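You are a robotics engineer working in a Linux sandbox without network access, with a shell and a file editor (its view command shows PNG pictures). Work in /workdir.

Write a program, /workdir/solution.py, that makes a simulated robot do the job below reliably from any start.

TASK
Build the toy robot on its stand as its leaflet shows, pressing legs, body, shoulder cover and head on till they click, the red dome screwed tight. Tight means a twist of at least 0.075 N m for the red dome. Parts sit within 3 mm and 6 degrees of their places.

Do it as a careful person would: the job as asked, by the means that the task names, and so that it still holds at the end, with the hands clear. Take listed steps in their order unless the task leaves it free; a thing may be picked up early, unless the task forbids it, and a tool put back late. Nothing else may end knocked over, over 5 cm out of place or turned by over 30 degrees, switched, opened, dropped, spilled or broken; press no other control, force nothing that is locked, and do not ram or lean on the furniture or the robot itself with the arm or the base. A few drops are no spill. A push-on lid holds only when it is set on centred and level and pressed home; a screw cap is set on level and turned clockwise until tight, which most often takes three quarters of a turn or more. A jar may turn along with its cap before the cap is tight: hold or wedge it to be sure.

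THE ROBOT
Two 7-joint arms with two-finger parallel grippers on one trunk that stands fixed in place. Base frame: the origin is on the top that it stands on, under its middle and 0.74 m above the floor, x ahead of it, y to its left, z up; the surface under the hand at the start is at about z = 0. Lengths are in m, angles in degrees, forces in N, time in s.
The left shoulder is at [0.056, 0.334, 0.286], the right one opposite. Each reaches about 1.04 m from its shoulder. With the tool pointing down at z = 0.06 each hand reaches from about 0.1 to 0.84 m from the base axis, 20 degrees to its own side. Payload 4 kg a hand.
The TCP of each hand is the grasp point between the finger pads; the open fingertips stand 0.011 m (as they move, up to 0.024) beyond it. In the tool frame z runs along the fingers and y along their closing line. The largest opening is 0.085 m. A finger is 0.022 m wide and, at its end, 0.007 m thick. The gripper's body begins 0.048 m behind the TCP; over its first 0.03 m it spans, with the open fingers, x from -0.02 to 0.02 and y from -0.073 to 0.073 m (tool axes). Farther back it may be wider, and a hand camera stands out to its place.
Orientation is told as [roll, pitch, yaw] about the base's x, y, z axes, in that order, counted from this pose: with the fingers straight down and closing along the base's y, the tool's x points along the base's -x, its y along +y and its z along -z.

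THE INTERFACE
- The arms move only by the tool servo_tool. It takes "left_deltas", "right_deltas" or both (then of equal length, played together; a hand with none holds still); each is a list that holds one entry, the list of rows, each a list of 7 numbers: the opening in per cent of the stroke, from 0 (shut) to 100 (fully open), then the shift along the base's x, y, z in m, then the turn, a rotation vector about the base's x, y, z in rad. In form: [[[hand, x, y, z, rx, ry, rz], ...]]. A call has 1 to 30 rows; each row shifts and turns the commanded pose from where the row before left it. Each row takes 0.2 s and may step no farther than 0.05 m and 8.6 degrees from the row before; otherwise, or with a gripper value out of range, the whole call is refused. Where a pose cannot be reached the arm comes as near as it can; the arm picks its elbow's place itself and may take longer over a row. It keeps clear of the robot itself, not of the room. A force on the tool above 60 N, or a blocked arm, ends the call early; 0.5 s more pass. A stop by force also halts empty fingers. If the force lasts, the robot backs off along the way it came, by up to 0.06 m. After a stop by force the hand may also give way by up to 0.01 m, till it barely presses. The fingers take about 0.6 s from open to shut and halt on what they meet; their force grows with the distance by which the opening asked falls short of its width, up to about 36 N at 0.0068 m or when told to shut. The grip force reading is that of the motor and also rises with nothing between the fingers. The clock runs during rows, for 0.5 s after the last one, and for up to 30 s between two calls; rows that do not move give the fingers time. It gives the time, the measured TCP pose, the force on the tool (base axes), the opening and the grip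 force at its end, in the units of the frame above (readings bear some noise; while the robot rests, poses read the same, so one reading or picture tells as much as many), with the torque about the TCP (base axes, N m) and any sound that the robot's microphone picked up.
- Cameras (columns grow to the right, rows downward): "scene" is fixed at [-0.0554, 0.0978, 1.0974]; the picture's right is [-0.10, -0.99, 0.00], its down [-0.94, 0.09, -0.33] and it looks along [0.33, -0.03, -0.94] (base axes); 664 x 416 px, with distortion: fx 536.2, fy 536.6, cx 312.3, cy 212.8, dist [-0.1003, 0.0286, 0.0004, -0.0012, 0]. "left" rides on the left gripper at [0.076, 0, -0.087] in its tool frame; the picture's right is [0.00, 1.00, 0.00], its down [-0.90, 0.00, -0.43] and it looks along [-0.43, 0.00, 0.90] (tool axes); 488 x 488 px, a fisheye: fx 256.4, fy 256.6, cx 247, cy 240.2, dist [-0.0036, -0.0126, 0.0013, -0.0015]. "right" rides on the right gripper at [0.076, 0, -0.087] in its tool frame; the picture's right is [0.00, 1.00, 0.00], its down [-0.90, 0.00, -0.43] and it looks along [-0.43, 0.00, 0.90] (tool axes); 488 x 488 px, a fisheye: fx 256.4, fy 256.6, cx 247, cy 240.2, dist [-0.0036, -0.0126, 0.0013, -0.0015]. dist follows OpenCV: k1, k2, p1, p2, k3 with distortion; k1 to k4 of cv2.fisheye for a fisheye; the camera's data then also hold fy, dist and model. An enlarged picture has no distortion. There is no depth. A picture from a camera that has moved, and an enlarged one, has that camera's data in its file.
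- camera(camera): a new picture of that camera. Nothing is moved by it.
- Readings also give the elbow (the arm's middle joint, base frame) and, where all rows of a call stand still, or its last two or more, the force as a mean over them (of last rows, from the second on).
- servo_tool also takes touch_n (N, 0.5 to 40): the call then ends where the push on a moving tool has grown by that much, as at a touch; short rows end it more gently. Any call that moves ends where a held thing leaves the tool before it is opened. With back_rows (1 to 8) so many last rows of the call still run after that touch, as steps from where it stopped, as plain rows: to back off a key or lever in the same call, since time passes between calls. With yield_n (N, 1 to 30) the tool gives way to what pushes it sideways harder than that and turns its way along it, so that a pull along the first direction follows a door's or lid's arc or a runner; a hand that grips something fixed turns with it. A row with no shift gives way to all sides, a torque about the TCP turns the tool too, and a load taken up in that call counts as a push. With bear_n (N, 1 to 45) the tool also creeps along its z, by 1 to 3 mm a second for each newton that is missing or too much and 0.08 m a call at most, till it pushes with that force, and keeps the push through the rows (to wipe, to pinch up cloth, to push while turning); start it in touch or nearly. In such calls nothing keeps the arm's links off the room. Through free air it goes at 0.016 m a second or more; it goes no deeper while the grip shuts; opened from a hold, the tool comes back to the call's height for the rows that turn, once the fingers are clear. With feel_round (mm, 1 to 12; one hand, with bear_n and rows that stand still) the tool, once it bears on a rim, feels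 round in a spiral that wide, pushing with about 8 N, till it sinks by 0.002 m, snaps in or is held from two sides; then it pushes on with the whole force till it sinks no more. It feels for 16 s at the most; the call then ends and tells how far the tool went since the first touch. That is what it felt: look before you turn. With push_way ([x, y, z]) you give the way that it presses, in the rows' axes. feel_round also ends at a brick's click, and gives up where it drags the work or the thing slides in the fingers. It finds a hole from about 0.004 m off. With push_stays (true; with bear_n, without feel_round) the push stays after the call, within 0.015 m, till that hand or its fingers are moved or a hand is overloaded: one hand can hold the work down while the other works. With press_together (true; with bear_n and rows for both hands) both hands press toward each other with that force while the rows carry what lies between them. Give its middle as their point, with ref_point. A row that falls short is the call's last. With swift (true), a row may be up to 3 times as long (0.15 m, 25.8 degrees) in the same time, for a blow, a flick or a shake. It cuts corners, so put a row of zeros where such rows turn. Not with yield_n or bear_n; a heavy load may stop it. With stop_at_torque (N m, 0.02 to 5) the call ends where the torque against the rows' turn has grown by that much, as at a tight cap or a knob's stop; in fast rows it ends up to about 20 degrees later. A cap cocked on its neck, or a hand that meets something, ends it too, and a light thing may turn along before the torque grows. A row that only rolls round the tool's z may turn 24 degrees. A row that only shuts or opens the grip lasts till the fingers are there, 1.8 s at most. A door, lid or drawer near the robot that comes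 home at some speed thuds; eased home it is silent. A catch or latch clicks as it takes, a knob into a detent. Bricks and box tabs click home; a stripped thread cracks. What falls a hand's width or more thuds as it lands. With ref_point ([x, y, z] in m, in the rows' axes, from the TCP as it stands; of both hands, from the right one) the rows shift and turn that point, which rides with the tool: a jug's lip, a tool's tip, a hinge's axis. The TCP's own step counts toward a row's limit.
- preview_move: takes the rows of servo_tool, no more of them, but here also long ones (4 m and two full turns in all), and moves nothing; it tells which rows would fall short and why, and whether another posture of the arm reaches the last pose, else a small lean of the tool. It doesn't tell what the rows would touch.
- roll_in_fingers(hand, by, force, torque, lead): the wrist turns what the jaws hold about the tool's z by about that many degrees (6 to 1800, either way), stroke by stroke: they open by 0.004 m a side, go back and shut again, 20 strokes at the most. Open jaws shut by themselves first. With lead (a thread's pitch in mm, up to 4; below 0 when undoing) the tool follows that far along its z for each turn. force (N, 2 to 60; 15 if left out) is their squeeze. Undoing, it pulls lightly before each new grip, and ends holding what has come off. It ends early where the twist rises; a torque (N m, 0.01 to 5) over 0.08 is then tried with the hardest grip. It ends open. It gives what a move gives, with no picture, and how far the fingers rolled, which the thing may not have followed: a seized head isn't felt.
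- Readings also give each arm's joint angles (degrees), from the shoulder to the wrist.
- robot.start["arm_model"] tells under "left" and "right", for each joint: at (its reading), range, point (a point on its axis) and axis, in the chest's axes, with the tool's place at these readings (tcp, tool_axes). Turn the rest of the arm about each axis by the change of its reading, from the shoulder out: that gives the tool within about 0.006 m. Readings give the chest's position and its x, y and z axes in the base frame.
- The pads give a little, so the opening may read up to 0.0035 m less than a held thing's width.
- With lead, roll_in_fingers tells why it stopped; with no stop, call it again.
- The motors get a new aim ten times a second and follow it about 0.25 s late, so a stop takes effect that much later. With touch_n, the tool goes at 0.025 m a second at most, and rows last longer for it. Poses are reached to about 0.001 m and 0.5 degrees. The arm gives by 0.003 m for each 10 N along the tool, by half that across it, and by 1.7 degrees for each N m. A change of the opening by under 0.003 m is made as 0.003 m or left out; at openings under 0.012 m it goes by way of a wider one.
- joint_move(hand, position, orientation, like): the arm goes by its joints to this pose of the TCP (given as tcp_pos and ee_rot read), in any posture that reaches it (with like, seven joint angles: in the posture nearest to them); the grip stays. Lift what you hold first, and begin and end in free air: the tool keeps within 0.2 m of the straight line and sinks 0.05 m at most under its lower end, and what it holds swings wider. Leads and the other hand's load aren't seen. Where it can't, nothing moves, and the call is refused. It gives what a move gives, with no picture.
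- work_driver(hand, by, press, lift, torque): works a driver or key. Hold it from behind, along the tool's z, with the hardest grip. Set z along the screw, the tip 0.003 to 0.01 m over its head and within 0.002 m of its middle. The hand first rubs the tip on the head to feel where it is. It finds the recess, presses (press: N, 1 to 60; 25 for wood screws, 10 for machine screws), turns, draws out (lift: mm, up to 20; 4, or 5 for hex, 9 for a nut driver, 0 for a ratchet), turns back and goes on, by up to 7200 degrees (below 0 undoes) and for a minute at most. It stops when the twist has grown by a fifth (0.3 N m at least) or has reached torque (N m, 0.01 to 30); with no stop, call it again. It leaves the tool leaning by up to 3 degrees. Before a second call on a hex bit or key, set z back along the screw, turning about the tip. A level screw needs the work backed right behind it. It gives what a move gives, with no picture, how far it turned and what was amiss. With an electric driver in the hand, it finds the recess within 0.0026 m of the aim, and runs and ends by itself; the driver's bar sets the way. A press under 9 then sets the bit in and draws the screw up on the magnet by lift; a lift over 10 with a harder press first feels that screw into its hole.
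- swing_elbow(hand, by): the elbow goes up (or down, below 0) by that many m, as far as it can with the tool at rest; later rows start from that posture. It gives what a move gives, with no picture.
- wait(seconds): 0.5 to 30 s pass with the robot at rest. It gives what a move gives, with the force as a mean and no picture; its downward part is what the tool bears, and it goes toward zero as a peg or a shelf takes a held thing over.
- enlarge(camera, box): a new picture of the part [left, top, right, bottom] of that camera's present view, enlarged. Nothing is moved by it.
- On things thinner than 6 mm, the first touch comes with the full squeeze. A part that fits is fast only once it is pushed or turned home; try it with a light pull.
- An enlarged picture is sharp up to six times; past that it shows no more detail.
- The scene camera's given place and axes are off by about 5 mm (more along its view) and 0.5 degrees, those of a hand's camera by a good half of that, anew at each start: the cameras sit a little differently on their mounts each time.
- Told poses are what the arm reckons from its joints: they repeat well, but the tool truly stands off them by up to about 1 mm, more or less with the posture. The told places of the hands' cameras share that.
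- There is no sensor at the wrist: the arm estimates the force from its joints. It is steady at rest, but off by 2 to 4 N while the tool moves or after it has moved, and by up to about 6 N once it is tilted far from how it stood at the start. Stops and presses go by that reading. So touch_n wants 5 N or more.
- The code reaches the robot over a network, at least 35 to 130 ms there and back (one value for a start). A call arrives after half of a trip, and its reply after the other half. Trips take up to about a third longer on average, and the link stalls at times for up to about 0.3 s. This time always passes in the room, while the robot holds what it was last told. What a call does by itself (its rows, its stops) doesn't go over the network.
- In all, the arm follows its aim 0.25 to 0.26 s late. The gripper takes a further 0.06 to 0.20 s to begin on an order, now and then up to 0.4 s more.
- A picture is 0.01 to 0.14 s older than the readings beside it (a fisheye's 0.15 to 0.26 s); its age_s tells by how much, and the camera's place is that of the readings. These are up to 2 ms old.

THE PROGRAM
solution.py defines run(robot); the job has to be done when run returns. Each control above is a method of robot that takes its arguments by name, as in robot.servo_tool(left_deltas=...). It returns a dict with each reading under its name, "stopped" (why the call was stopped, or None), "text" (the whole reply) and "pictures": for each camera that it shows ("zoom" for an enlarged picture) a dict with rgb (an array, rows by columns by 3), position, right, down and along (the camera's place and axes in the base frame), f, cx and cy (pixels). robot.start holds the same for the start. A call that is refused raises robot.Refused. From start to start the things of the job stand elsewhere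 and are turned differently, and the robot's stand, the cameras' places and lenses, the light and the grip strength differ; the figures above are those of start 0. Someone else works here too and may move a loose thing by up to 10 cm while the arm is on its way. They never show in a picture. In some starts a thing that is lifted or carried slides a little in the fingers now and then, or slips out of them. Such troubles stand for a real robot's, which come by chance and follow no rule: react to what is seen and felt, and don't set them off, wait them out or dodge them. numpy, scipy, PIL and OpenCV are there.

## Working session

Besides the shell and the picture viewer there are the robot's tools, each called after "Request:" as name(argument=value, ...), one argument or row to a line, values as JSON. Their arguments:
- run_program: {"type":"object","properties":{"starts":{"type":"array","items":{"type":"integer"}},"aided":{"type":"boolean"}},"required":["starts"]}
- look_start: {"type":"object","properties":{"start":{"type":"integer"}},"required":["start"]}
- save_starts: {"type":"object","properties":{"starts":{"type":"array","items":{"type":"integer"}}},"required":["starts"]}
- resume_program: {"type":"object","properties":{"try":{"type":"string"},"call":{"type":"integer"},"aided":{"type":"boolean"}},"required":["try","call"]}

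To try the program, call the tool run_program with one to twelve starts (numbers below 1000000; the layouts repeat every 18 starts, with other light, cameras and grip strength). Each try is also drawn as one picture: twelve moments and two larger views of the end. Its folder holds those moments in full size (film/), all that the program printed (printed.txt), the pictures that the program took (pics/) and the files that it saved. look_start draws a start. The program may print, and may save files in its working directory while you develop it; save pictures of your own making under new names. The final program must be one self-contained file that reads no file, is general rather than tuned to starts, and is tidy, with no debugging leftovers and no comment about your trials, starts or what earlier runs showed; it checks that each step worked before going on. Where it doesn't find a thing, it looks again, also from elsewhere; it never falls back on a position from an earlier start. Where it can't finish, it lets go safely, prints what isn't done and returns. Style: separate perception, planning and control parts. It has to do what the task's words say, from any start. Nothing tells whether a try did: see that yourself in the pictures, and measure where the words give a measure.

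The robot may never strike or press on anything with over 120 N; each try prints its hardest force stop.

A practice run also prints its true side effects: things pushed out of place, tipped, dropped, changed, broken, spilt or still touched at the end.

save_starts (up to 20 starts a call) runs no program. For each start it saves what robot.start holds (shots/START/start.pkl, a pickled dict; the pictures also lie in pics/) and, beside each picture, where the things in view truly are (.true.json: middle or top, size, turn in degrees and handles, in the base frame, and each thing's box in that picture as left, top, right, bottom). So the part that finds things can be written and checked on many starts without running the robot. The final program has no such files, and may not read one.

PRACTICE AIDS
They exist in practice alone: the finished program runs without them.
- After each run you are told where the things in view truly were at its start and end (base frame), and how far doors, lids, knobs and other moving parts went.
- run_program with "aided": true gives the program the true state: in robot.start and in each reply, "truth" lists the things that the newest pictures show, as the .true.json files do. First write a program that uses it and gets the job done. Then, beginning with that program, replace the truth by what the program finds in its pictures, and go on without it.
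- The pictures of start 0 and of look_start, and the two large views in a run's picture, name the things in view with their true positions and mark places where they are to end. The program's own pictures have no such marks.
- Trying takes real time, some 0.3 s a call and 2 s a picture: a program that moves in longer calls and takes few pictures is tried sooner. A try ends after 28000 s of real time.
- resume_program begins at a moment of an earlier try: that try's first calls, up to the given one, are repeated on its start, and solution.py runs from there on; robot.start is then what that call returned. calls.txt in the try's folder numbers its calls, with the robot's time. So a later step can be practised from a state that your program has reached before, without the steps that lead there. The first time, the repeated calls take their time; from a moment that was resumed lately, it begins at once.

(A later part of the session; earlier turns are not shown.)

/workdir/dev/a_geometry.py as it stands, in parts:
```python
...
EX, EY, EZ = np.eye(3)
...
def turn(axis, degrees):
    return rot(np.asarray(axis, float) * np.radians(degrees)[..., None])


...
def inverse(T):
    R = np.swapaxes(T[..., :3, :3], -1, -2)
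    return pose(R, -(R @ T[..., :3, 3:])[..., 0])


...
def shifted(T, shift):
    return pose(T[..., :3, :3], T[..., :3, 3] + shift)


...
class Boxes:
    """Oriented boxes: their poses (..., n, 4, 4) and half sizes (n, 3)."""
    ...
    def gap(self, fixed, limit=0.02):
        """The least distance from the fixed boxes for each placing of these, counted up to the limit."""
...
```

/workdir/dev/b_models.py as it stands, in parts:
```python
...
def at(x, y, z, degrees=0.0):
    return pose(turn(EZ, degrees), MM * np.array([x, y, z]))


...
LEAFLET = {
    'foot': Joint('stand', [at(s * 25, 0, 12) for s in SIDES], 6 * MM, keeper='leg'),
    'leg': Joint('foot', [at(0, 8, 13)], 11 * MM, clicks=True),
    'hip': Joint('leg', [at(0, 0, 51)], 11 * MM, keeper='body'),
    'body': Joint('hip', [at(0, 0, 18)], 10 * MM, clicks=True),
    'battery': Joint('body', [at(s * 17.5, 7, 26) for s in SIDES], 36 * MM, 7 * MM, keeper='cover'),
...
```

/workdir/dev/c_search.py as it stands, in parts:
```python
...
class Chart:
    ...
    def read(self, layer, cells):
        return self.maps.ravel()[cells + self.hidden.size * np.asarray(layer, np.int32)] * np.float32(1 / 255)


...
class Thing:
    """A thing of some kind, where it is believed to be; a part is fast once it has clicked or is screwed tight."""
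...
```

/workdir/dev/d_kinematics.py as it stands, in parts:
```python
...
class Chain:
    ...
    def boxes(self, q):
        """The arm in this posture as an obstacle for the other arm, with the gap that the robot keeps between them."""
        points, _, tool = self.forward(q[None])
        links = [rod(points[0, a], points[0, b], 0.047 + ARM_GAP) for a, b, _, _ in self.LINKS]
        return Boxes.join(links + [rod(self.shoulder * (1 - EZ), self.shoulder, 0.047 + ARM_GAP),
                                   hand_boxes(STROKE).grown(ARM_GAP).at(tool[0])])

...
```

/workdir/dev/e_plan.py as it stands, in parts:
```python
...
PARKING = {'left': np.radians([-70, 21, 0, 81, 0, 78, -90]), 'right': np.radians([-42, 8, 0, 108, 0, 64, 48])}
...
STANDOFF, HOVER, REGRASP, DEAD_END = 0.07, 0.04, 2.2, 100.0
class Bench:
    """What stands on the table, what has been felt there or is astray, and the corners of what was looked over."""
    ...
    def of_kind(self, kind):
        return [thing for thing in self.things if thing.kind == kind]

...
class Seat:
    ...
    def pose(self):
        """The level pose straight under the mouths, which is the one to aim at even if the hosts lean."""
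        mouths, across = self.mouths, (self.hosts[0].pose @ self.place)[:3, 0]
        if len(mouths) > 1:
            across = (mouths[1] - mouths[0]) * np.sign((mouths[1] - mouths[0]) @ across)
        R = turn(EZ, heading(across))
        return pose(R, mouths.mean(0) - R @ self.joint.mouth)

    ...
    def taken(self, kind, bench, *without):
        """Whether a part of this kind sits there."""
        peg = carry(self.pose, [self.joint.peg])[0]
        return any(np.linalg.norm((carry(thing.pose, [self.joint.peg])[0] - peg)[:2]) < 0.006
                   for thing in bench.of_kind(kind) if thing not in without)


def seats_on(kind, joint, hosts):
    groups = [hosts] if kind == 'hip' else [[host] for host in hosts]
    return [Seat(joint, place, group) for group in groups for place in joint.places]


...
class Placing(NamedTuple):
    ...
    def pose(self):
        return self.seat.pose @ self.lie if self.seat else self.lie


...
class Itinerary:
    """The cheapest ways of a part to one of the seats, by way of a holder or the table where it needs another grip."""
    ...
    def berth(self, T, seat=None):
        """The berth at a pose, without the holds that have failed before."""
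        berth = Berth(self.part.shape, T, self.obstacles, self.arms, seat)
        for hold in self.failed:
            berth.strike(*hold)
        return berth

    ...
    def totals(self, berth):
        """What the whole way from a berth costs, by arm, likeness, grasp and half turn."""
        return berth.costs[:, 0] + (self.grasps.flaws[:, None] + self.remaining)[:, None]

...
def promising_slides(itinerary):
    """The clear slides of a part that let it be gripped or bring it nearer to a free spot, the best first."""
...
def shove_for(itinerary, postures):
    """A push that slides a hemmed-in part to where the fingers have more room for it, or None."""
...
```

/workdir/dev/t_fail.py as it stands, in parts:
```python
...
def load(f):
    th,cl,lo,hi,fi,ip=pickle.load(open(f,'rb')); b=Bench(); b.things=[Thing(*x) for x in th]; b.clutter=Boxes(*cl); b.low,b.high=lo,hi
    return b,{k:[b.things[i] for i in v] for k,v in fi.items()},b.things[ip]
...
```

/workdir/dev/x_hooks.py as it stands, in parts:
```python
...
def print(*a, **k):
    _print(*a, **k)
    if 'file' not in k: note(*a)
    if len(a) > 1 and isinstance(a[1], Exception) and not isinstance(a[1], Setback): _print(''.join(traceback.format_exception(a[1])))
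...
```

View /workdir/pics/m.png

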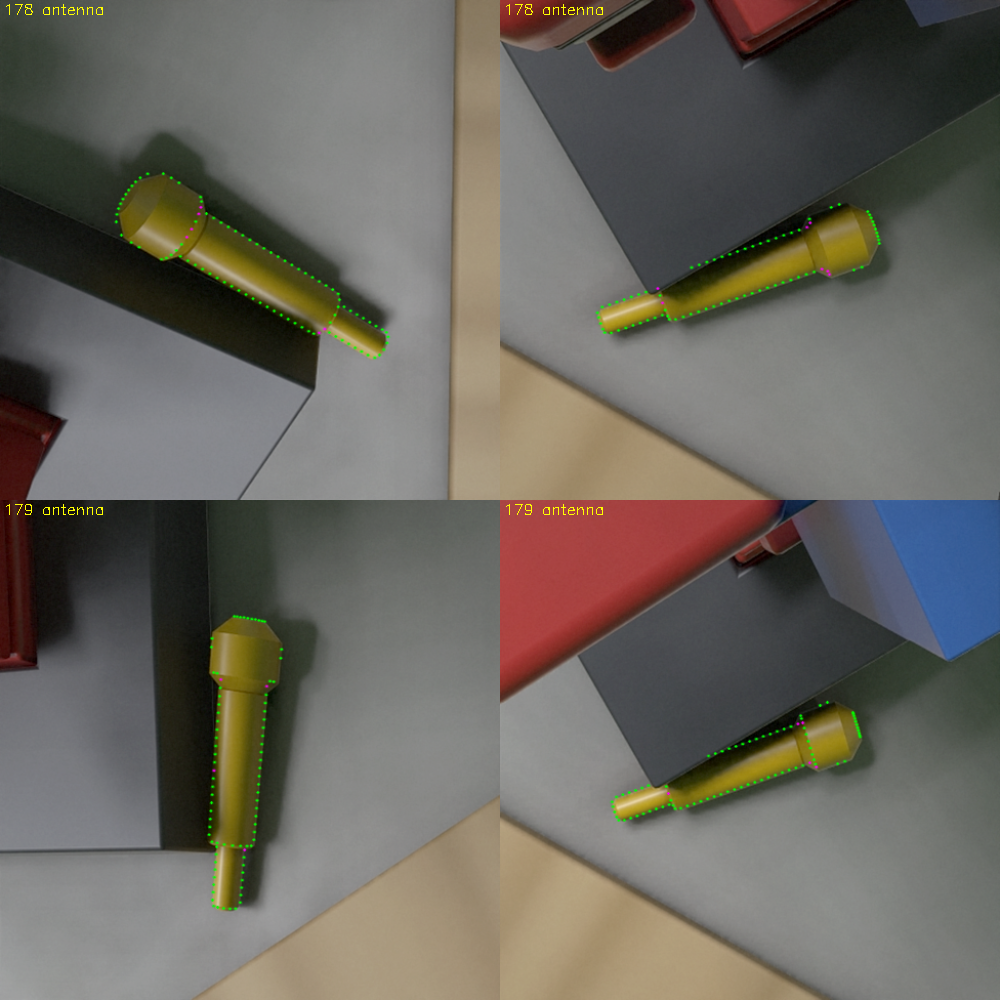

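```bash
cd /workdir/dev; cat t_drop.py; cat t_fail.py; cat > t_217.py <<'EOF'
exec(open('/workdir/dev/t_drop.py').read().split("if __na"+"me__")[0])
s=pickle.load(open('/workdir/runs/042_start217/state_1598.pkl','rb'))
b=Bench(); b.things=[Thing(*x) for x in s['things']]; b.clutter=Boxes(*s['cloths']); b.low,b.high=s['low'],s['high']
fi={k:[b.things[i] for i in v] for k,v in s['fitted'].items()}
part=[t for t in b.of_kind('antenna') if t not in fi['antenna']][0]; kind='antenna'; joint=LEAFLET[kind]
seats=[x for x in seats_on(kind,joint,fi[joint.host]) if not x.taken(kind,b,part)]
it=Itinerary(b,arms,part,seats,REGRASP)
g=it.grasps; end=np.abs(g.tools[:,2,1])>0.9; print(len(g.tools),end.sum(),g.flaws[end].round(1)[:20])
print('gap',part.boxes.gap(it.obstacles))
import time; t=time.time(); ways=promising_slides(it); print(time.time()-t,(ways*1000).round())
print(part.pose[:3,2], shove_for(it,dict(PARKING)))
EOF
python3 t_217.py
```

```text
exec(open('/workdir/dev/dv.py').read().split("if __na"+"me__")[0])
def note(*a): pass
def sample(seed,runs):
    rng=np.random.default_rng(seed)
    while True:
        r=rng.choice(runs); n=int(rng.choice([f.split('_')[-1][:-4] for f in sorted(glob.glob(rundir(r)+'/state_*.pkl'))]))
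        b,fi,s=state(r,n); und=[k for k in LEAFLET if len(fi[k])<COUNTS[k]]
        if not und: continue
        kind=und[0]; part=[t for t in b.of_kind(kind) if t not in fi[kind]][0]; st=fi['stand'][0]
        rests,m=(np.array(c) for c in zip(*part.shape.rests)); odds=np.minimum(m,45)**1.5*((rests[:,2,2]>-0.99)|bool(part.shape.turns)|(kind=='collar'))
        for _ in range(200):
            c=st.middle if rng.random()<0.5 else part.middle+rng.random()*(st.middle-part.middle)
            p=np.r_[c[:2]+rng.normal(size=2)*0.08,0]
            T=pose(turn(EZ,rng.uniform(0,360)),p)@grounded(part.shape,rests[rng.choice(len(rests),p=odds/odds.sum())])
            fl=Boxes.join([plates_of(b.things),st.boxes[:1]]); h=top_heights(carry(T,part.shape.hull),fl); hc=top_heights(carry(T,[part.shape.weight]),fl)[0]
            if hc<h.max() or not 0.0<p[0]<0.55: continue
            T=shifted(T,hc*EZ)
            if part.shape.boxes.at(shifted(T,0.001*EZ)).gap(Boxes.join([boxes_of(b.others(part)),b.clutter,MAST,arms[0].chain.column,arms[1].chain.column]),0.01)<0: continue
            part.pose=T; return r,n,b,fi,part
if __name__=='__main__':
    runs=[f'035_start{k}' for k in (3,32,35,5,6,8)]
    seeds=range(int(sys.argv[1]),int(sys.argv[2])) if len(sys.argv)==3 else map(int,sys.argv[1].split(','))
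    for seed in seeds:
        r,n,b,fi,part=sample(seed,runs); kind=part.kind; joint=LEAFLET[kind]; t0=time.time(); msg=''; p0=part.middle
        seats=[x for x in seats_on(kind,joint,fi[joint.host]) if not x.taken(kind,b,part)]
        for k in range(5):
            it=Itinerary(b,arms,part,seats,REGRASP); pick=it.pick(part.pose,dict(PARKING),'left')
            if pick: msg+='ok'; break
            push=shove_for(it,dict(PARKING))
            if not push: msg+='FAIL'; break
            msg+=f'shove{np.linalg.norm(push.way)*1000:.0f} '; part.pose=shifted(part.pose,push.way-0.004*unit(push.way))
        else: msg+='FAIL'
        print(seed,r[4:],n,kind,p0.round(3),'rel stand',((p0-fi['stand'][0].middle)@fi['stand'][0].pose[:3,:3]).round(3),f'tilt {slant(part.pose[:3,2]):.0f}',msg,f'{time.time()-t0:.0f}s',flush=True)
exec(open('/workdir/dev/t_plan.py').read().split("if __na"+"me__")[0])
import glob
def load(f):
    th,cl,lo,hi,fi,ip=pickle.load(open(f,'rb')); b=Bench(); b.things=[Thing(*x) for x in th]; b.clutter=Boxes(*cl); b.low,b.high=lo,hi
    return b,{k:[b.things[i] for i in v] for k,v in fi.items()},b.things[ip]
if __name__=='__main__':
  ims=[]
  for f in sorted(glob.glob('/tmp/fail_*')):
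    st=int(f.split('_')[1]); b,fi,part=load(f)
    if part.middle[0]<0.02: continue
    vs=calibrated(st)[0]
    vs=sorted([v for v in vs if cells_of(v,part.middle[None])[1][0]],key=lambda v:np.linalg.norm(v.eye-part.middle))
    for v in vs[:2]:
        im=v.rgb.copy(); c,d=v.project(part.middle); r=int(0.11*v.f/d)
        for p in v.project(b.clutter.frames[:,:3,3]+b.clutter.halves*EZ)[0]: cv2.circle(im,tuple(p.astype(int)),3,(0,255,255),-1)
        for p in v.project(part.hull)[0]: cv2.circle(im,tuple(p.astype(int)),2,(0,255,0),-1)
        im=cv2.getRectSubPix(im,(2*r,2*r),tuple(map(float,c)))
        ims.append(label(cv2.resize(im,(320,320),interpolation=cv2.INTER_AREA),f'{st} {part.kind} {part.middle.round(2)}'))
  grid(ims,4)
778 15 [3.2 3.2 3.2 3.7 4.2 4.2 4.2 4.2 4.2 4.2 4.7 4.7 5.5 6.5 6.5]
gap -0.0005556279815057373
6.021703481674194 [[60.  0.  0.]]
[0.64 0.77 0.06] None
```

```bash
cd /workdir/dev; sed -n 20,62p d_kinematics.py; cat >> t_217.py <<'EOF'
np.set_printoptions(precision=1,suppress=True,linewidth=200)
st=fi['stand'][0]; print('part in stand',(inverse(st.pose)@part.pose)[:3,2:]*[1,1000])
for deg in range(0,360,20):
  row=[]
  for L in (0.02,0.04,0.06):
    way=L*turn(EZ,float(deg))@EX
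    tr=shifted(part.pose,np.linspace(0,1,7)[:,None]*way+0.003*EZ); gp=part.shape.boxes.at(tr).gap(it.obstacles,0.001)
    row+=[gp.min()*1000, it.totals(it.berth(shifted(part.pose,way))).min() if gp.min()>-0.003 else np.nan]
  print(deg,np.array(row))
EOF
python3 t_217.py | tail -20
```

```text
def finger_boxes(width):
    """Pads, finger backs and links at this opening, in the tool frame."""
    def link(a, b, half_x, side):
        a, b = np.array([0, side * a[0], a[1]]), np.array([0, side * b[0], b[1]])
        return Boxes([pose(align(EZ, b - a), (a + b) / 2)], [(half_x, 0.0065, np.linalg.norm(b - a) / 2 + 0.006)])

    y, tip = width / 2, tip_reach(width)
    swing = np.radians(np.interp(width, (0.0, 0.025, STROKE), (38.0, 23.0, -12.0)))
    driver = (0.0306 + 0.0325 * np.cos(swing), -0.0845 + 0.0325 * np.sin(swing))
    groups = [Boxes.spanning(*[(-0.011, 0.011, s * y, s * (y + 0.007), tip - PAD_LENGTH, tip) for s in (-1, 1)])]
    for s in (-1, 1):
        groups += [Boxes.spanning((-0.011, 0.011, s * (y + 0.006), s * (y + 0.013), tip - 0.040, tip - 0.0055),
                                  (-0.015, 0.015, s * (y + 0.002), s * (y + 0.030), tip - 0.054, tip - 0.038)),
                   link((0.0132, -0.0775), (y + 0.0075, tip - 0.0445), 0.0195, s),
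                   link(driver, (y + 0.0255, tip - 0.051), 0.014, s)]
    return Boxes.join(groups)


PALM = Boxes.join([
    Boxes.spanning((-0.016, 0.016, -0.026, 0.026, -0.065, -0.048), (-0.02, 0.02, -0.043, 0.043, -0.10, -0.062),
                   (-0.038, 0.038, -0.021, 0.021, -0.25, -0.097), (-0.021, 0.021, -0.038, 0.038, -0.25, -0.097),
                   (-0.032, 0.032, -0.032, 0.032, -0.25, -0.097), (-0.055, -0.03, -0.018, 0.018, -0.123, -0.081),
                   (0.03, 0.081, -0.046, 0.046, -0.167, -0.137)),
    Boxes([pose(turn(EY, -25.4), (0.081, 0, -0.0995)), pose(turn(EY, -25.4), (0.052, 0, -0.114))],
          [(0.015, 0.016, 0.014), (0.022, 0.012, 0.006)])])


def hand_boxes(*widths):
    """The whole hand with its fingers at each of these openings."""
    return Boxes.join([finger_boxes(w) for w in widths] + [PALM])


def rod(a, b, radius):
    """An eight-sided rod from a to b."""
    frames = pose(align(EZ, b - a) @ turn(EZ, np.arange(0.0, 180, 45)), (a + b) / 2)
    return Boxes(frames, [(radius, 0.414 * radius, np.linalg.norm(b - a) / 2 + 0.85 * radius)] * 4)


class Chain:
    """The kinematics of one arm; joint angles are in radians."""

 [ 0.2 56.7]
 [ 0.1  3.1]]
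0 [-0.4  inf -0.4  inf -0.4 10.6]
20 [-0.4  inf -0.4  inf -0.4  inf]
40 [-0.4  inf -0.4  inf -0.4  inf]
60 [-0.9  inf -0.9  inf -0.9  inf]
80 [ -7.7   nan -12.6   nan -15.2   nan]
100 [-12.6   nan -15.4   nan -15.4   nan]
120 [-14.3   nan -15.4   nan -15.4   nan]
140 [-15.5   nan -15.5   nan -15.5   nan]
160 [-15.5   nan -15.5   nan -15.5   nan]
180 [-14.5   nan -15.6   nan -15.6   nan]
200 [-10.8   nan -15.7   nan -15.6   nan]
220 [-4.3  nan -8.8  nan -7.7  nan]
240 [-5.   nan -7.1  nan -7.4  nan]
260 [-6.2  nan -7.1  nan -7.4  nan]
280 [-6.2  nan -7.1  nan -7.3  nan]
300 [-5.   nan -7.1  nan -7.3  nan]
320 [-0.5  inf -6.2  nan -7.   nan]
340 [-0.4  inf -1.3  inf -6.2  nan]
```

```bash
cd /workdir/dev; python3 final.py; cd ..; grep -n "#" solution.py | grep -v "====" | cut -c1-150; grep -n -i "trial\|truth\|debug\|open(\|pickle\|earlier\|tries" solution.py; grep -n "print(" solution.py
```

```text
ONCE ['_eye', '__getitem__']
2883 lines
17:# Geometry
192:# The toy's parts: x runs across the toy, its front faces -y, z is up; the drawings are in millimetres
442:# Things that stand level on the table: their pose when unturned, their usual turn and how far that may be off.
500:# Perception: pictures, and the fitting of shapes to their edges
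699:# Perception: the search for a shape's pose
1166:# Perception: keeping track of things that have been found
1262:# Planning: the robot's own shape, its postures and its ways
1522:# Planning: grasps, and the places where a part can be taken or left with them
1602:# Planning: how a part gets from where it lies to its seat
2072:# Control: one arm with its gripper and camera
2475:# Control: taking, putting down and fitting one part
2723:# Control: the job, step by step
860:def anneal(shape, T, rate, random, level, rounds=10, tries=20):
864:        trials = np.repeat(T[:, None], tries, 1)
865:        trials[:, 1:] = jiggled(shape, trials[:, 1:], shift, np.degrees(2.4 * shift / shape.size), random, level)
866:        ratings = rate(trials.reshape(-1, 4, 4)).reshape(len(T), tries)
867:        T, best = trials[rows, ratings.argmax(1)], ratings.max(1)
2515:        hand.imprint = Imprint(part, hand.tool, view, self.bench.others(part))
2530:        fresh = Imprint(found, hand.tool, view, self.bench.others(part))
2765:                print('Setback:', setback)
2831:                print('Setback:', setback)
2872:            print('Not done:', ', '.join(self.undone()))
2883:            print('Given up:', setback)
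```

```bash
cd /workdir/dev; cat c_search.py
```

```text
# ======================================================================================================================
# Perception: the search for a shape's pose
# ======================================================================================================================

CHART_F, BEARINGS, UNKNOWN = 360.0, 8, 0.3
SURE = {'battery': 0.38, 'antenna': 0.33, 'dome': 0.35, 'toy': 0.27, 'post board': 0.33, 'slot board': 0.33}


def ramp(value, low, high):
    return np.clip((value - low) / (high - low), 0, 1)


def colour_maps(rgb):
    """For each colour, how well each pixel of a picture without colour cast agrees with it."""
    r, g, b = np.moveaxis(rgb, -1, 0)
    across, up = r - (g + b) / 2, 0.866 * (g - b)
    hue, light = np.degrees(np.arctan2(up, across)), rgb.max(-1)
    strength = np.hypot(across, up) / (light + 20)

    def band(middle, width):
        return ramp(np.abs((hue - middle + 180) % 360 - 180), width + 8, width)

    plain = ramp(strength, 0.3, 0.15)
    dull = np.maximum(plain, 0.8 * band(110, 45) * ramp(light, 110, 70))
    yellow = np.maximum(band(50, 10) * ramp(strength, 0.35, 0.55),
                        0.7 * band(48, 8) * ramp(strength, 0.12, 0.2) * ramp(light, 160, 200))
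    return np.array([band(0, 14) * ramp(strength, 0.12, 0.3), band(215, 25) * ramp(strength, 0.1, 0.25),
                     yellow, band(108, 50) * ramp(strength, 0.08, 0.2) * ramp(light, 12, 26), dull,
                     dull * ramp(light, 150, 100), band(36, 10) * ramp(strength, 0.15, 0.28),
                     np.full(hue.shape, 0.7)], np.float32)


def disc(radius):
    return cv2.getStructuringElement(cv2.MORPH_ELLIPSE, (2 * int(radius) + 1,) * 2)


def cloth_map(colours, millimetre):
    """The red and yellow patches that are too broad for any part; a millimetre is so many pixels."""
    found = []
    for colour in (RED, YELLOW):
        mask = cv2.morphologyEx(np.uint8(colours[colour] > 0.72), cv2.MORPH_CLOSE, disc(4 * millimetre))
        core = np.uint8(cv2.distanceTransform(mask, cv2.DIST_L2, 3) > 28 * millimetre)
        found.append(mask * (cv2.distanceTransform(1 - core, cv2.DIST_L2, 3) < 70 * millimetre))
        labels = cv2.connectedComponents(found[-1])[1]
        found[-1] = np.isin(labels, labels[core > 0])
    return np.any(found, 0)


class Chart:
    """A view at a coarse scale, as maps of colours and of the nearness to edges of each bearing."""

    def __init__(self, view):
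        scale = CHART_F / view.f
        rgb = cv2.resize(view.rgb, None, fx=scale, fy=scale, interpolation=cv2.INTER_AREA).astype(np.float32)
        self.centre, self.size = np.float32((view.centre + 0.5) * scale - 0.5), np.array(rgb.shape[1::-1])
        tones = tones_of(rgb, 0.6)
        across, down = (cv2.Sobel(tones, -1, *order, scale=0.25) for order in ((1, 0), (0, 1)))
        steps = [np.linalg.norm(np.cos(a) * down - np.sin(a) * across, axis=2)
                 for a in np.arange(BEARINGS) * np.pi / BEARINGS]
        edges = []
        for k, step in enumerate(steps):
            step = np.maximum(step - 1.2 * steps[k - BEARINGS // 2] - 0.015, 0)
            step *= ramp(step / (cv2.dilate(step, np.ones((3, 3))) + 1e-6), 0.5, 0.9)
            near = step = step / (step + 0.06)
            for share in (0.8, 0.55, 0.3, 0.12):
                step = cv2.dilate(step, np.uint8([[0, 1, 0], [1, 1, 1], [0, 1, 0]]))
                near = np.maximum(near, share * step)
            edges.append(near)
        edges = np.maximum(np.array(edges) - 0.5 * np.min(edges, 0), 0)
        self.hidden = np.pad(np.zeros(self.size[::-1] - 2, np.uint8), 1, constant_values=1)
        self.hidden |= self.covered(view, view.hand)
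        colours = colour_maps(cv2.GaussianBlur(rgb, (0, 0), 0.6) / view.mount.cast)
        layers = *edges, *colours, cloth_map(colours, MM * CHART_F / view.eye[2])
        self.maps = np.array([np.uint8(255 * np.where(self.hidden, UNKNOWN, layer)) for layer in layers])

    def covered(self, view, boxes):
        """The cells that the boxes cover."""
        mask = np.zeros(self.size[::-1], np.uint8)
        pixels = (view.project(boxes.corners())[0] + 0.5) * CHART_F / view.f
        for corners in np.clip(pixels, -5000, 5000).astype(np.int32).reshape(-1, 8, 2):
            cv2.fillConvexPoly(mask, cv2.convexHull(corners), 1)
        return mask

    def cells(self, plane):
        """The cells of points of the image plane."""
        u = np.clip(plane[..., 0] * CHART_F + (self.centre[0] + 0.5), 0, self.size[0] - 1).astype(np.int32)
        v = np.clip(plane[..., 1] * CHART_F + (self.centre[1] + 0.5), 0, self.size[1] - 1).astype(np.int32)
        return v * int(self.size[0]) + u

    def read(self, layer, cells):
        return self.maps.ravel()[cells + self.hidden.size * np.asarray(layer, np.int32)] * np.float32(1 / 255)


def cells_of(view, points):
    """The cells of the view's chart on which points fall, and which of them the view shows."""
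    cells = view.chart.cells((view.project(points)[0] - view.centre) / view.f)
    return cells, view.chart.hidden.ravel()[cells] == 0


class Sketches:
    """A few edge points and patches of a shape for each way of looking at it."""

    COUNT, EDGES, PATCHES = 150, 64, 20

    def __init__(self, shape):
        height, bearing = np.linspace(-1, 1, self.COUNT), np.arange(self.COUNT) * np.pi * (3 - np.sqrt(5))
        ways = np.c_[np.sqrt(1 - height ** 2)[:, None] * np.c_[np.cos(bearing), np.sin(bearing)], height]
        rows, self.ways = [], np.float32(ways.T)
        for way in ways:
            eye = shape.middle + 0.35 * way
            index, places, out = shape.silhouette(eye)
            tangents = shape.edges['tangent'][index]
            edges = self.spread(np.linalg.norm(np.cross(tangents, way), axis=1) * (0.6 + 0.4 * out.any(1)), self.EDGES)
            index, square = shape.facing(eye)
            patches = index[self.spread(square, self.PATCHES)] if len(index) else np.zeros(self.PATCHES, int)
            rows.append((places[edges], tangents[edges], shape.patches['place'][patches],
                         shape.patches['colour'][patches]))
        self.places, self.tangents, self.patches, self.colours = (np.float32(column) for column in zip(*rows))

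    @staticmethod
    def spread(weights, count):
        """Picks by weight in such an order that the first few are spread evenly, too."""
        shares = (0.3 + np.arange(count) * (np.sqrt(5) - 1) / 2) % 1
        return np.searchsorted(np.cumsum(weights), shares * weights.sum())


sketches_of = functools.cache(Sketches)


def resemblance(shape, T, views, detail=1.0, most=4):
    """How well the shape at each of the poses agrees with the edges and colours in its nearest views."""
    sketches, centres = sketches_of(shape), carry(T, [shape.middle])[:, 0]
    distances = np.array([np.where(cells_of(view, centres)[1], np.linalg.norm(centres - view.eye, axis=1), np.inf)
                          for view in views])
    used = np.isfinite(distances) & (distances <= np.sort(distances, 0)[min(most, len(views)) - 1])
    edges, patches = int(detail * Sketches.EDGES), int(detail * Sketches.PATCHES)
    total = np.zeros(len(T))
    for view, chosen in zip(views, used):
        for rows in np.array_split(np.nonzero(chosen)[0], chosen.sum() // 2000 + 1):
            seen = np.float32(inverse(view.camera) @ T[rows])
            R, p = np.ascontiguousarray(seen[:, :3, :3].transpose(0, 2, 1)), seen[:, None, :3, 3]
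            aspect = ((-(R * p).sum(2) - np.float32(shape.middle)) @ sketches.ways).argmax(1)
            points, tangents = sketches.places[aspect, :edges] @ R + p, sketches.tangents[aspect, :edges] @ R
            plane = points[..., :2] / points[..., 2:]
            along = tangents[..., :2] - plane * tangents[..., 2:]
            bearing = np.rint(np.arctan2(along[..., 1], along[..., 0]) * (BEARINGS / np.pi)).astype(np.int32) % BEARINGS
            points = sketches.patches[aspect, :patches] @ R + p
            colours = view.chart.read(BEARINGS + sketches.colours[aspect, :patches],
                                      view.chart.cells(points[..., :2] / points[..., 2:]))
            total[rows] += view.chart.read(bearing, view.chart.cells(plane)).mean(1) * (0.25 + 0.75 * colours.mean(1))
    return (total + 0.1) / (used.sum(0) + 0.5)


def jiggled(shape, T, shift, degrees, random, level=False):
    """The poses, each shifted and turned about the shape's middle at random; level ones stay level."""
    centres = carry(T, [shape.middle])[..., 0, :]
    size = random.uniform(0.15, 1.3, centres.shape[:-1] + (2,))
    R = rot(random.normal(size=centres.shape) * np.radians(degrees) * size[..., :1] * (EZ if level else 1))
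    moved = centres + random.normal(size=centres.shape) * shift * size[..., 1:] * (1 - EZ if level else 1)
    return pose(R, moved - (R @ centres[..., None])[..., 0]) @ T


def anneal(shape, T, rate, random, level, rounds=10, tries=20):
    """Lets each pose climb to the best rating near it; gives the poses and ratings, the best first."""
    rows = np.arange(len(T))
    for shift in np.geomspace(0.004, 0.0009, rounds):
        trials = np.repeat(T[:, None], tries, 1)
        trials[:, 1:] = jiggled(shape, trials[:, 1:], shift, np.degrees(2.4 * shift / shape.size), random, level)
        ratings = rate(trials.reshape(-1, 4, 4)).reshape(len(T), tries)
        T, best = trials[rows, ratings.argmax(1)], ratings.max(1)
    order = np.argsort(-best)
    return T[order], best[order]


def apart(shape, T, others):
    """How far the shape at the pose T is from lying as at each of the other poses (m)."""
    probes = np.array([shape.low, shape.high, (shape.low[0], shape.high[1], shape.high[2])])
    if not shape.turns:
        probes = probes * EZ
    mine = carry(T @ shape.likenesses(360), probes)
    return np.linalg.norm(carry(others, probes)[..., None, :, :] - mine, axis=-1).max(-1).min(-1)


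def distinct(shape, T, count, gap, crowd):
    """The first poses that differ by the gap, with at most a crowd of them on one spot."""
    centres, kept = carry(T, [shape.middle])[:, 0], []
    left = np.ones(len(T), bool)
    while left.any() and len(kept) < count:
        kept.append(left.argmax())
        near = np.linalg.norm(centres - centres[kept[-1]], axis=1) < 0.35 * shape.size
        if near[kept].sum() < crowd:
            near[near] = apart(shape, T[kept[-1]], T[near]) < gap
        left &= ~near
    return T[kept]


def lookalikes(shape, T):
    """The poses in which the shape's main piece fills about the same room."""
    main = shape.pieces[0]
    pivot = shape.middle if main.circular else main.centre
    turns = Rotation.create_group('O').as_matrix()
    turns = turns[(np.abs(np.log(np.abs(turns) @ main.half / main.half)) < 0.15).all(1)]
    return distinct(shape, T @ pose(turns, pivot - turns @ pivot), 8, 0.003, 8)


def edges_found(shape, T, view, blockers):
    """How many of the shape's edge points the view shows where they should be, and how many it should show."""
    outline = Outline(shape, T, view, blockers)
    return (outline.match(view.mount.doubt)[1] @ outline.weight, outline.weight.sum()) if len(outline) > 3 else (0, 0)


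def evidence(shape, T, views, blockers):
    """The share of the expected edges and colours that the views show, and the sum of what speaks for the pose."""
    edges, coloured, faces = np.zeros(2), 0.0, 0.0
    for view in views:
        counts, (index, square) = edges_found(shape, T, view, blockers), shape.facing(carry(inverse(T), [view.eye])[0])
        edges += counts
        if counts[1] and len(index):
            points = carry(T, shape.patches['place'][index])
            cells, shown = cells_of(view, points)
            square = square * (shown & ~view.blocked(points, blockers))
            coloured += view.chart.read(BEARINGS + shape.patches['colour'][index], cells) @ square
            faces += square.sum()
    share = edges[0] / (edges[1] + 8) * (0.25 + 0.75 * (coloured + 0.5) / (faces + 0.5))
    return share, (edges[0] - 0.3 * edges[1] - 2.0 * (faces - coloured)) * shape.step


class Thing:
    """A thing of some kind, where it is believed to be; a part is fast once it has clicked or is screwed tight."""

    def __init__(self, kind, T, share=1.0):
        self.kind, self.shape, self.pose, self.share, self.fast = kind, SHAPES[kind], T, share, False

    @property
    def boxes(self):
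        return self.shape.boxes.at(self.pose)

    @property
    def middle(self):
        return carry(self.pose, [self.shape.middle])[0]

    @property
    def hull(self):
        return carry(self.pose, self.shape.hull)

    def become(self, found):
        self.pose, self.share = found.pose, found.share


def sure(thing, margin=0.0):
    return thing.share > SURE.get(thing.kind, 0.45) + margin


def boxes_of(things):
    return Boxes.join(thing.boxes for thing in things)


def lattice(low, high, pitch):
    """Points on the table between two corners."""
    x, y = np.meshgrid(np.arange(low[0], high[0], pitch), np.arange(low[1], high[1], pitch))
    return np.stack([x, y, 0 * x], -1)


def top_heights(points, fixed):
    """The heights of the highest of the upright boxes over each point, or of the table."""
    tops = fixed.frames[:, 2, 3] + fixed.halves[:, 2]
    return in_batches(lambda some: np.max((fixed.grown(EZ).distances(some) < 0) * tops, -1, initial=0.0), points)


def tinted(views, points, colour):
    """The share of the views that show this colour at each point."""
    total, count = np.zeros((2,) + points.shape[:-1])
    for view in views:
        cells, shown = cells_of(view, points)
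        total, count = total + shown * view.chart.read(BEARINGS + colour, cells), count + shown
    return total / np.maximum(count, 1)


def busy(views, points, radius, known, past_cloths):
    """How clearly edges of crossing bearings, not those of the known boxes, lie within the radius of each point."""
    best = np.zeros(len(points))
    for view in views:
        chart, (cells, shown) = view.chart, cells_of(view, points)
        explained = chart.hidden | chart.covered(view, known) | (chart.maps[BEARINGS + CLOTH] > 127) * past_cloths
        layers = chart.maps[:BEARINGS] * (1 - cv2.dilate(explained.astype(np.uint8), disc(4)))
        window = np.ones((2 * int(radius * CHART_F / view.eye[2]) + 1,) * 2)
        near = np.array([cv2.dilate(cv2.blur(layer, (5, 5)), window) for layer in layers])
        best = np.maximum(best, shown * np.minimum(near, np.roll(near, BEARINGS // 2, 0)).max(0).ravel()[cells] / 255)
    return best


def plates_of(things):
    """The boards without their holders."""
    return Boxes.join(SHAPES['board'].boxes.at(thing.pose) for thing in things if thing.kind.endswith('board'))


def solids_of(things):
    """All boxes but those of the boards' plates."""
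    return Boxes.join(thing.boxes[int(thing.kind.endswith('board')):] for thing in things)


def cores_of(things):
    """The room in which no part can be."""
    return Boxes.join([plates_of(things), boxes_of(thing for thing in things if thing.kind in (*COUNTS, 'stand'))])


def level_guesses(kind, views, low, high, random):
    """Poses in which a furnishing of this kind could stand between two corners of the table."""
    spots, (rest, yaw, spread) = lattice(low, high, 0.008).reshape(-1, 3), FURNISHINGS[kind]
    offsets = 0.05 * (kind == 'toy') * turn(EZ, np.arange(0.0, 360, 60)) @ EX
    spots = spots[tinted(views, spots[:, None] + offsets, SHAPES[kind].pieces[0].colour).max(1) > 0.5]
    count = 60000 if len(spots) else 0
    return pose(turn(EZ, yaw + random.uniform(-spread, spread, count)), random.choice(spots, count)) @ rest


def upright_guesses(views, low, high, others, effort):
    """A round part standing at every spot where edges show."""
    spots = lattice(low, high, 0.002).reshape(-1, 3)
    spots = spots + top_heights(spots, plates_of(others))[:, None] * EZ
    parts = boxes_of(other for other in others if other.kind in COUNTS)
    return pose(p=spots[busy(views, spots + 0.03 * EZ, 0.015, parts, effort == 1) > 0.25])


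def loose_guesses(kind, views, low, high, others, random, effort):
    """Poses in which a part could lie, going by its colour; only a greater effort looks by and on other things."""
    shape, spots = SHAPES[kind], lattice(low, high, 0.004)
    colour, reach = shape.pieces[0].colour, 0.3 * shape.size * (kind == 'collar')
    likely = np.max([tinted(views, spots + (x, y, z), colour) for z in (0.015, 0.035)
                     for x, y in {(0, 0), (reach, 0), (0, reach)}], 0) > 0.3
    spots = spots[likely]
    known = others if effort == 1 else [other for other in others if other.shape.pieces[0].colour == colour]
    spots = spots[busy(views, spots + 0.015 * EZ, 0.35 * shape.size, solids_of(known), effort == 1) > 0.25]
    spots = spots[cores_of(known).clearance(spots + 0.015 * EZ) > 0]
    rests, margins = (np.array(column) for column in zip(*shape.rests))
    odds = (np.minimum(margins, 40) + 10) * np.where(rests[:, 2, 2] > 0.99, 3, 1)
    count = min(60000, 250 * len(spots))
    floors = [top_heights(spots, boxes) for boxes in (plates_of(others), boxes_of(others))]
    x, y, floor, top = random.choice(np.c_[spots[:, :2], np.transpose(floors)], count).T
    spots = np.c_[np.c_[x, y] + random.uniform(-0.002, 0.002, (count, 2)), 0 * x]
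    leans = rot(random.normal(size=(count, 3)) * (0.22, 0.22, 0) * (random.random((count, 1)) < 0.5))
    T = pose(turn(EZ, random.uniform(0, 360, count)) @ leans, spots) @ random.choice(rests, count, p=odds / odds.sum())
    floor = floor * np.where(angle(leans) > 4, random.random(count), 1)
    floor = np.where(random.random(count) < 0.3 * (effort > 1), top, floor)
    return shifted(T, (floor - shape.lowest(T))[:, None] * EZ)


def resting(kind):
    """What is known beforehand of the pose of a thing of this kind that is roughly placed."""
    return belief((0.01, 0.01, 1e-6), (1e-4, 1e-4, 10.0)) if kind in FURNISHINGS else belief(0.01, 15.0)


def plausibility(shape, T, views, detail=1.0, most=4):
    return resemblance(shape, T, views, detail, most) * ramp(shape.lowest(T), -0.012, -0.003)


def likeliest(shape, T, views, count, detail=0.3, most=1):
    """So many of the poses, the most plausible first."""
    return T[np.argsort(-plausibility(shape, T, views, detail, most))[:count]] if len(T) else T


def best_fits(kind, T, views, others, random, count, chains, rivals=()):
    """Refines the likeliest of the poses; gives the best of them and of the rivals that overlap nothing else."""
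    shape, level, blockers = SHAPES[kind], kind in FURNISHINGS, boxes_of(others)
    cores = plates_of(others) if level else cores_of(others)
    rate = functools.partial(plausibility, shape, views=views)

    def free(poses, boxes):
        return shape.boxes.at(poses).gap(boxes, 0.001) > -0.006

    T = likeliest(shape, likeliest(shape, T, views, 50 * chains), views, 15 * chains, 1.0, 4)
    T = distinct(shape, T[free(T, cores)], chains, 0.012, 10)
    if not len(T):
        return list(rivals)
    T = distinct(shape, anneal(shape, T, rate, random, level, 8, 14)[0], 3 * count + 3, 0.008, 3)
    if kind not in ('board', 'leaflet'):
        T = np.concatenate([lookalikes(shape, each) for each in T])
        T = T[T[:, 2, 2] > 0.99] if level else T
    fits = []
    T = distinct(shape, anneal(shape, T, rate, random, level)[0], 4 * count + 4, 0.004, 5)
    for each in [*T, *(rival.pose for rival in rivals)]:
        near = [view for view in views if cells_of(view, carry(each, shape.hull))[1].any()]
        each = fit(shape, each, near, blockers, 0.002, resting(kind))[0]
        fits.append((evidence(shape, each, near, blockers), each))
    found = []
    for (share, _), each in sorted(fits, key=lambda entry: -entry[0][1]):
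        if len(found) < count and free(each, Boxes.join([cores, boxes_of(found)])):
            found.append(Thing(kind, each, share))
    return found


def seek(kind, views, low, high, others, random, count=1):
    """Finds up to so many things of a kind between two corners of the table, trying harder if it is in doubt."""
    if kind in FURNISHINGS:
        return best_fits(kind, level_guesses(kind, views, low, high, random), views, others, random, count, 100)
    shape, sockets = SHAPES[kind], SOCKETS.get(kind, {})
    found = [Thing(kind, other.pose @ place, 0.0) for other in others for place in sockets.get(other.kind, ())]
    found = [thing for thing in found if np.all((low < thing.middle[:2]) & (thing.middle[:2] < high))]
    for effort in (1, 4):
        chains = 60 * effort + 30 * count
        T = [likeliest(shape, loose_guesses(kind, views, low, high, others, random, effort), views, 50 * chains)
             for _ in range(effort)]
        if not shape.turns:
            T.append(likeliest(shape, upright_guesses(views, low, high, others, effort), views, 50 * chains))
        found = best_fits(kind, np.concatenate(T), views, others, random, count, chains, found)
        if sum(map(sure, found)) == count:
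            break
    return found


def calibrate(things, views, spreads):
    """Moves the cameras on their mounts, and the things with them, until all views agree."""
    mounts, starts = list(dict.fromkeys(view.mount for view in views)), [thing.pose for thing in things]
    unknowns = mounts + views + things
    columns = dict(zip(unknowns, np.arange(6 * len(unknowns)).reshape(-1, 6)))
    for spread in spreads:
        normal, pull = np.zeros((6 * len(unknowns),) * 2), np.zeros(6 * len(unknowns))
        priors = ([(belief((0.0025, 0.0025, 0.005), 0.3), mount.offset, np.eye(4), np.zeros(3)) for mount in mounts]
                  + [(belief(0.0004, 0.05), view.sag, np.eye(4), np.zeros(3)) for view in views]
                  + [(resting(thing.kind), thing.pose, start, thing.middle) for thing, start in zip(things, starts)])
        for own, (prior, now, expected, centre) in zip(columns.values(), priors):
            normal[np.ix_(own, own)], pull[own] = prior, prior @ step_between(now, expected, centre)
        for thing in things:
            blockers = boxes_of(other for other in things if other is not thing)
            for outline in (Outline(thing.shape, thing.pose, view, blockers) for view in views):
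                if len(outline) > 3:
                    view, (rows, misses, _) = outline.view, outline.equations(spread, thing.middle)
                    R = view.camera[:3, :3]
                    lens = -np.c_[rows[:, :3] @ R, np.cross(outline.points - view.eye, rows[:, :3]) @ R]
                    rows, own = np.c_[lens, lens, rows], np.r_[columns[view.mount], columns[view], columns[thing]]
                    normal[np.ix_(own, own)] += rows.T @ rows
                    pull[own] += rows.T @ misses
        steps = dict(zip(unknowns, np.linalg.solve(normal, pull).reshape(-1, 6)))
        for mount in mounts:
            mount.offset, mount.doubt = mount.offset @ nudged(np.eye(4), steps[mount], np.zeros(3)), 0.0005
        for view in views:
            view.sag = view.sag @ nudged(np.eye(4), steps[view], np.zeros(3))
        for thing in things:
            thing.pose = nudged(thing.pose, steps[thing], thing.middle)


def find_boards(views, random):
    """The two boards with their holders; the cameras are calibrated on them."""
    def weight(board):
        return evidence(board.shape, board.pose, views, NOTHING)[1]

    plates = seek('board', views, (0.15, -0.4), (0.45, 0.95), [], random, 2)
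    calibrate(plates, views, np.geomspace(0.012, 0.0006, 12))
    options = [[max((Thing(kind, plate.pose @ flip) for flip in plate.shape.likenesses()), key=weight)
                for kind, plate in zip(('post board', 'slot board'), order)] for order in (plates, plates[::-1])]
    boards = max(options, key=lambda option: sum(map(weight, option)))
    calibrate(boards, views, np.geomspace(0.003, 0.0005, 5))
    return [board for board in boards if evidence(board.shape, board.pose, views, NOTHING)[0] > 0.3]


def find_cloths(views, low, high, things):
    """Upright boxes round the room that the cloths may take, going by their outlines in the views."""
    pitch = 0.012
    grid = lattice(np.subtract(low, 0.15), np.add(high, 0.15), pitch)
    spots, heights = grid.reshape(-1, 3), np.zeros(grid[..., 0].size)
    for z in np.arange(0.01, 0.075, 0.015):
        cloth = tinted(views, spots + z * EZ, CLOTH) > 0.6
        heights[cloth & (heights > z - 0.011) & (boxes_of(things).clearance(spots + z * EZ) > 0.006)] = z + 0.01
    inward = cv2.distanceTransform(np.uint8(heights > 0).reshape(grid.shape[:2]), cv2.DIST_L2, 3).ravel() * pitch
    spots, heights = spots[heights > 0], np.minimum(heights, 0.008 + 0.6 * inward)[heights > 0]
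    return Boxes(pose(p=spots + heights[:, None] * EZ / 2), np.c_[np.full((len(spots), 2), pitch / 2), heights / 2])
```

```bash
cd /workdir/dev; sed -i 's/\btrials\b/variants/g' c_search.py; python3 final.py; nproc
```

```text
ONCE ['__getitem__', '_eye']
2883 lines
2
```

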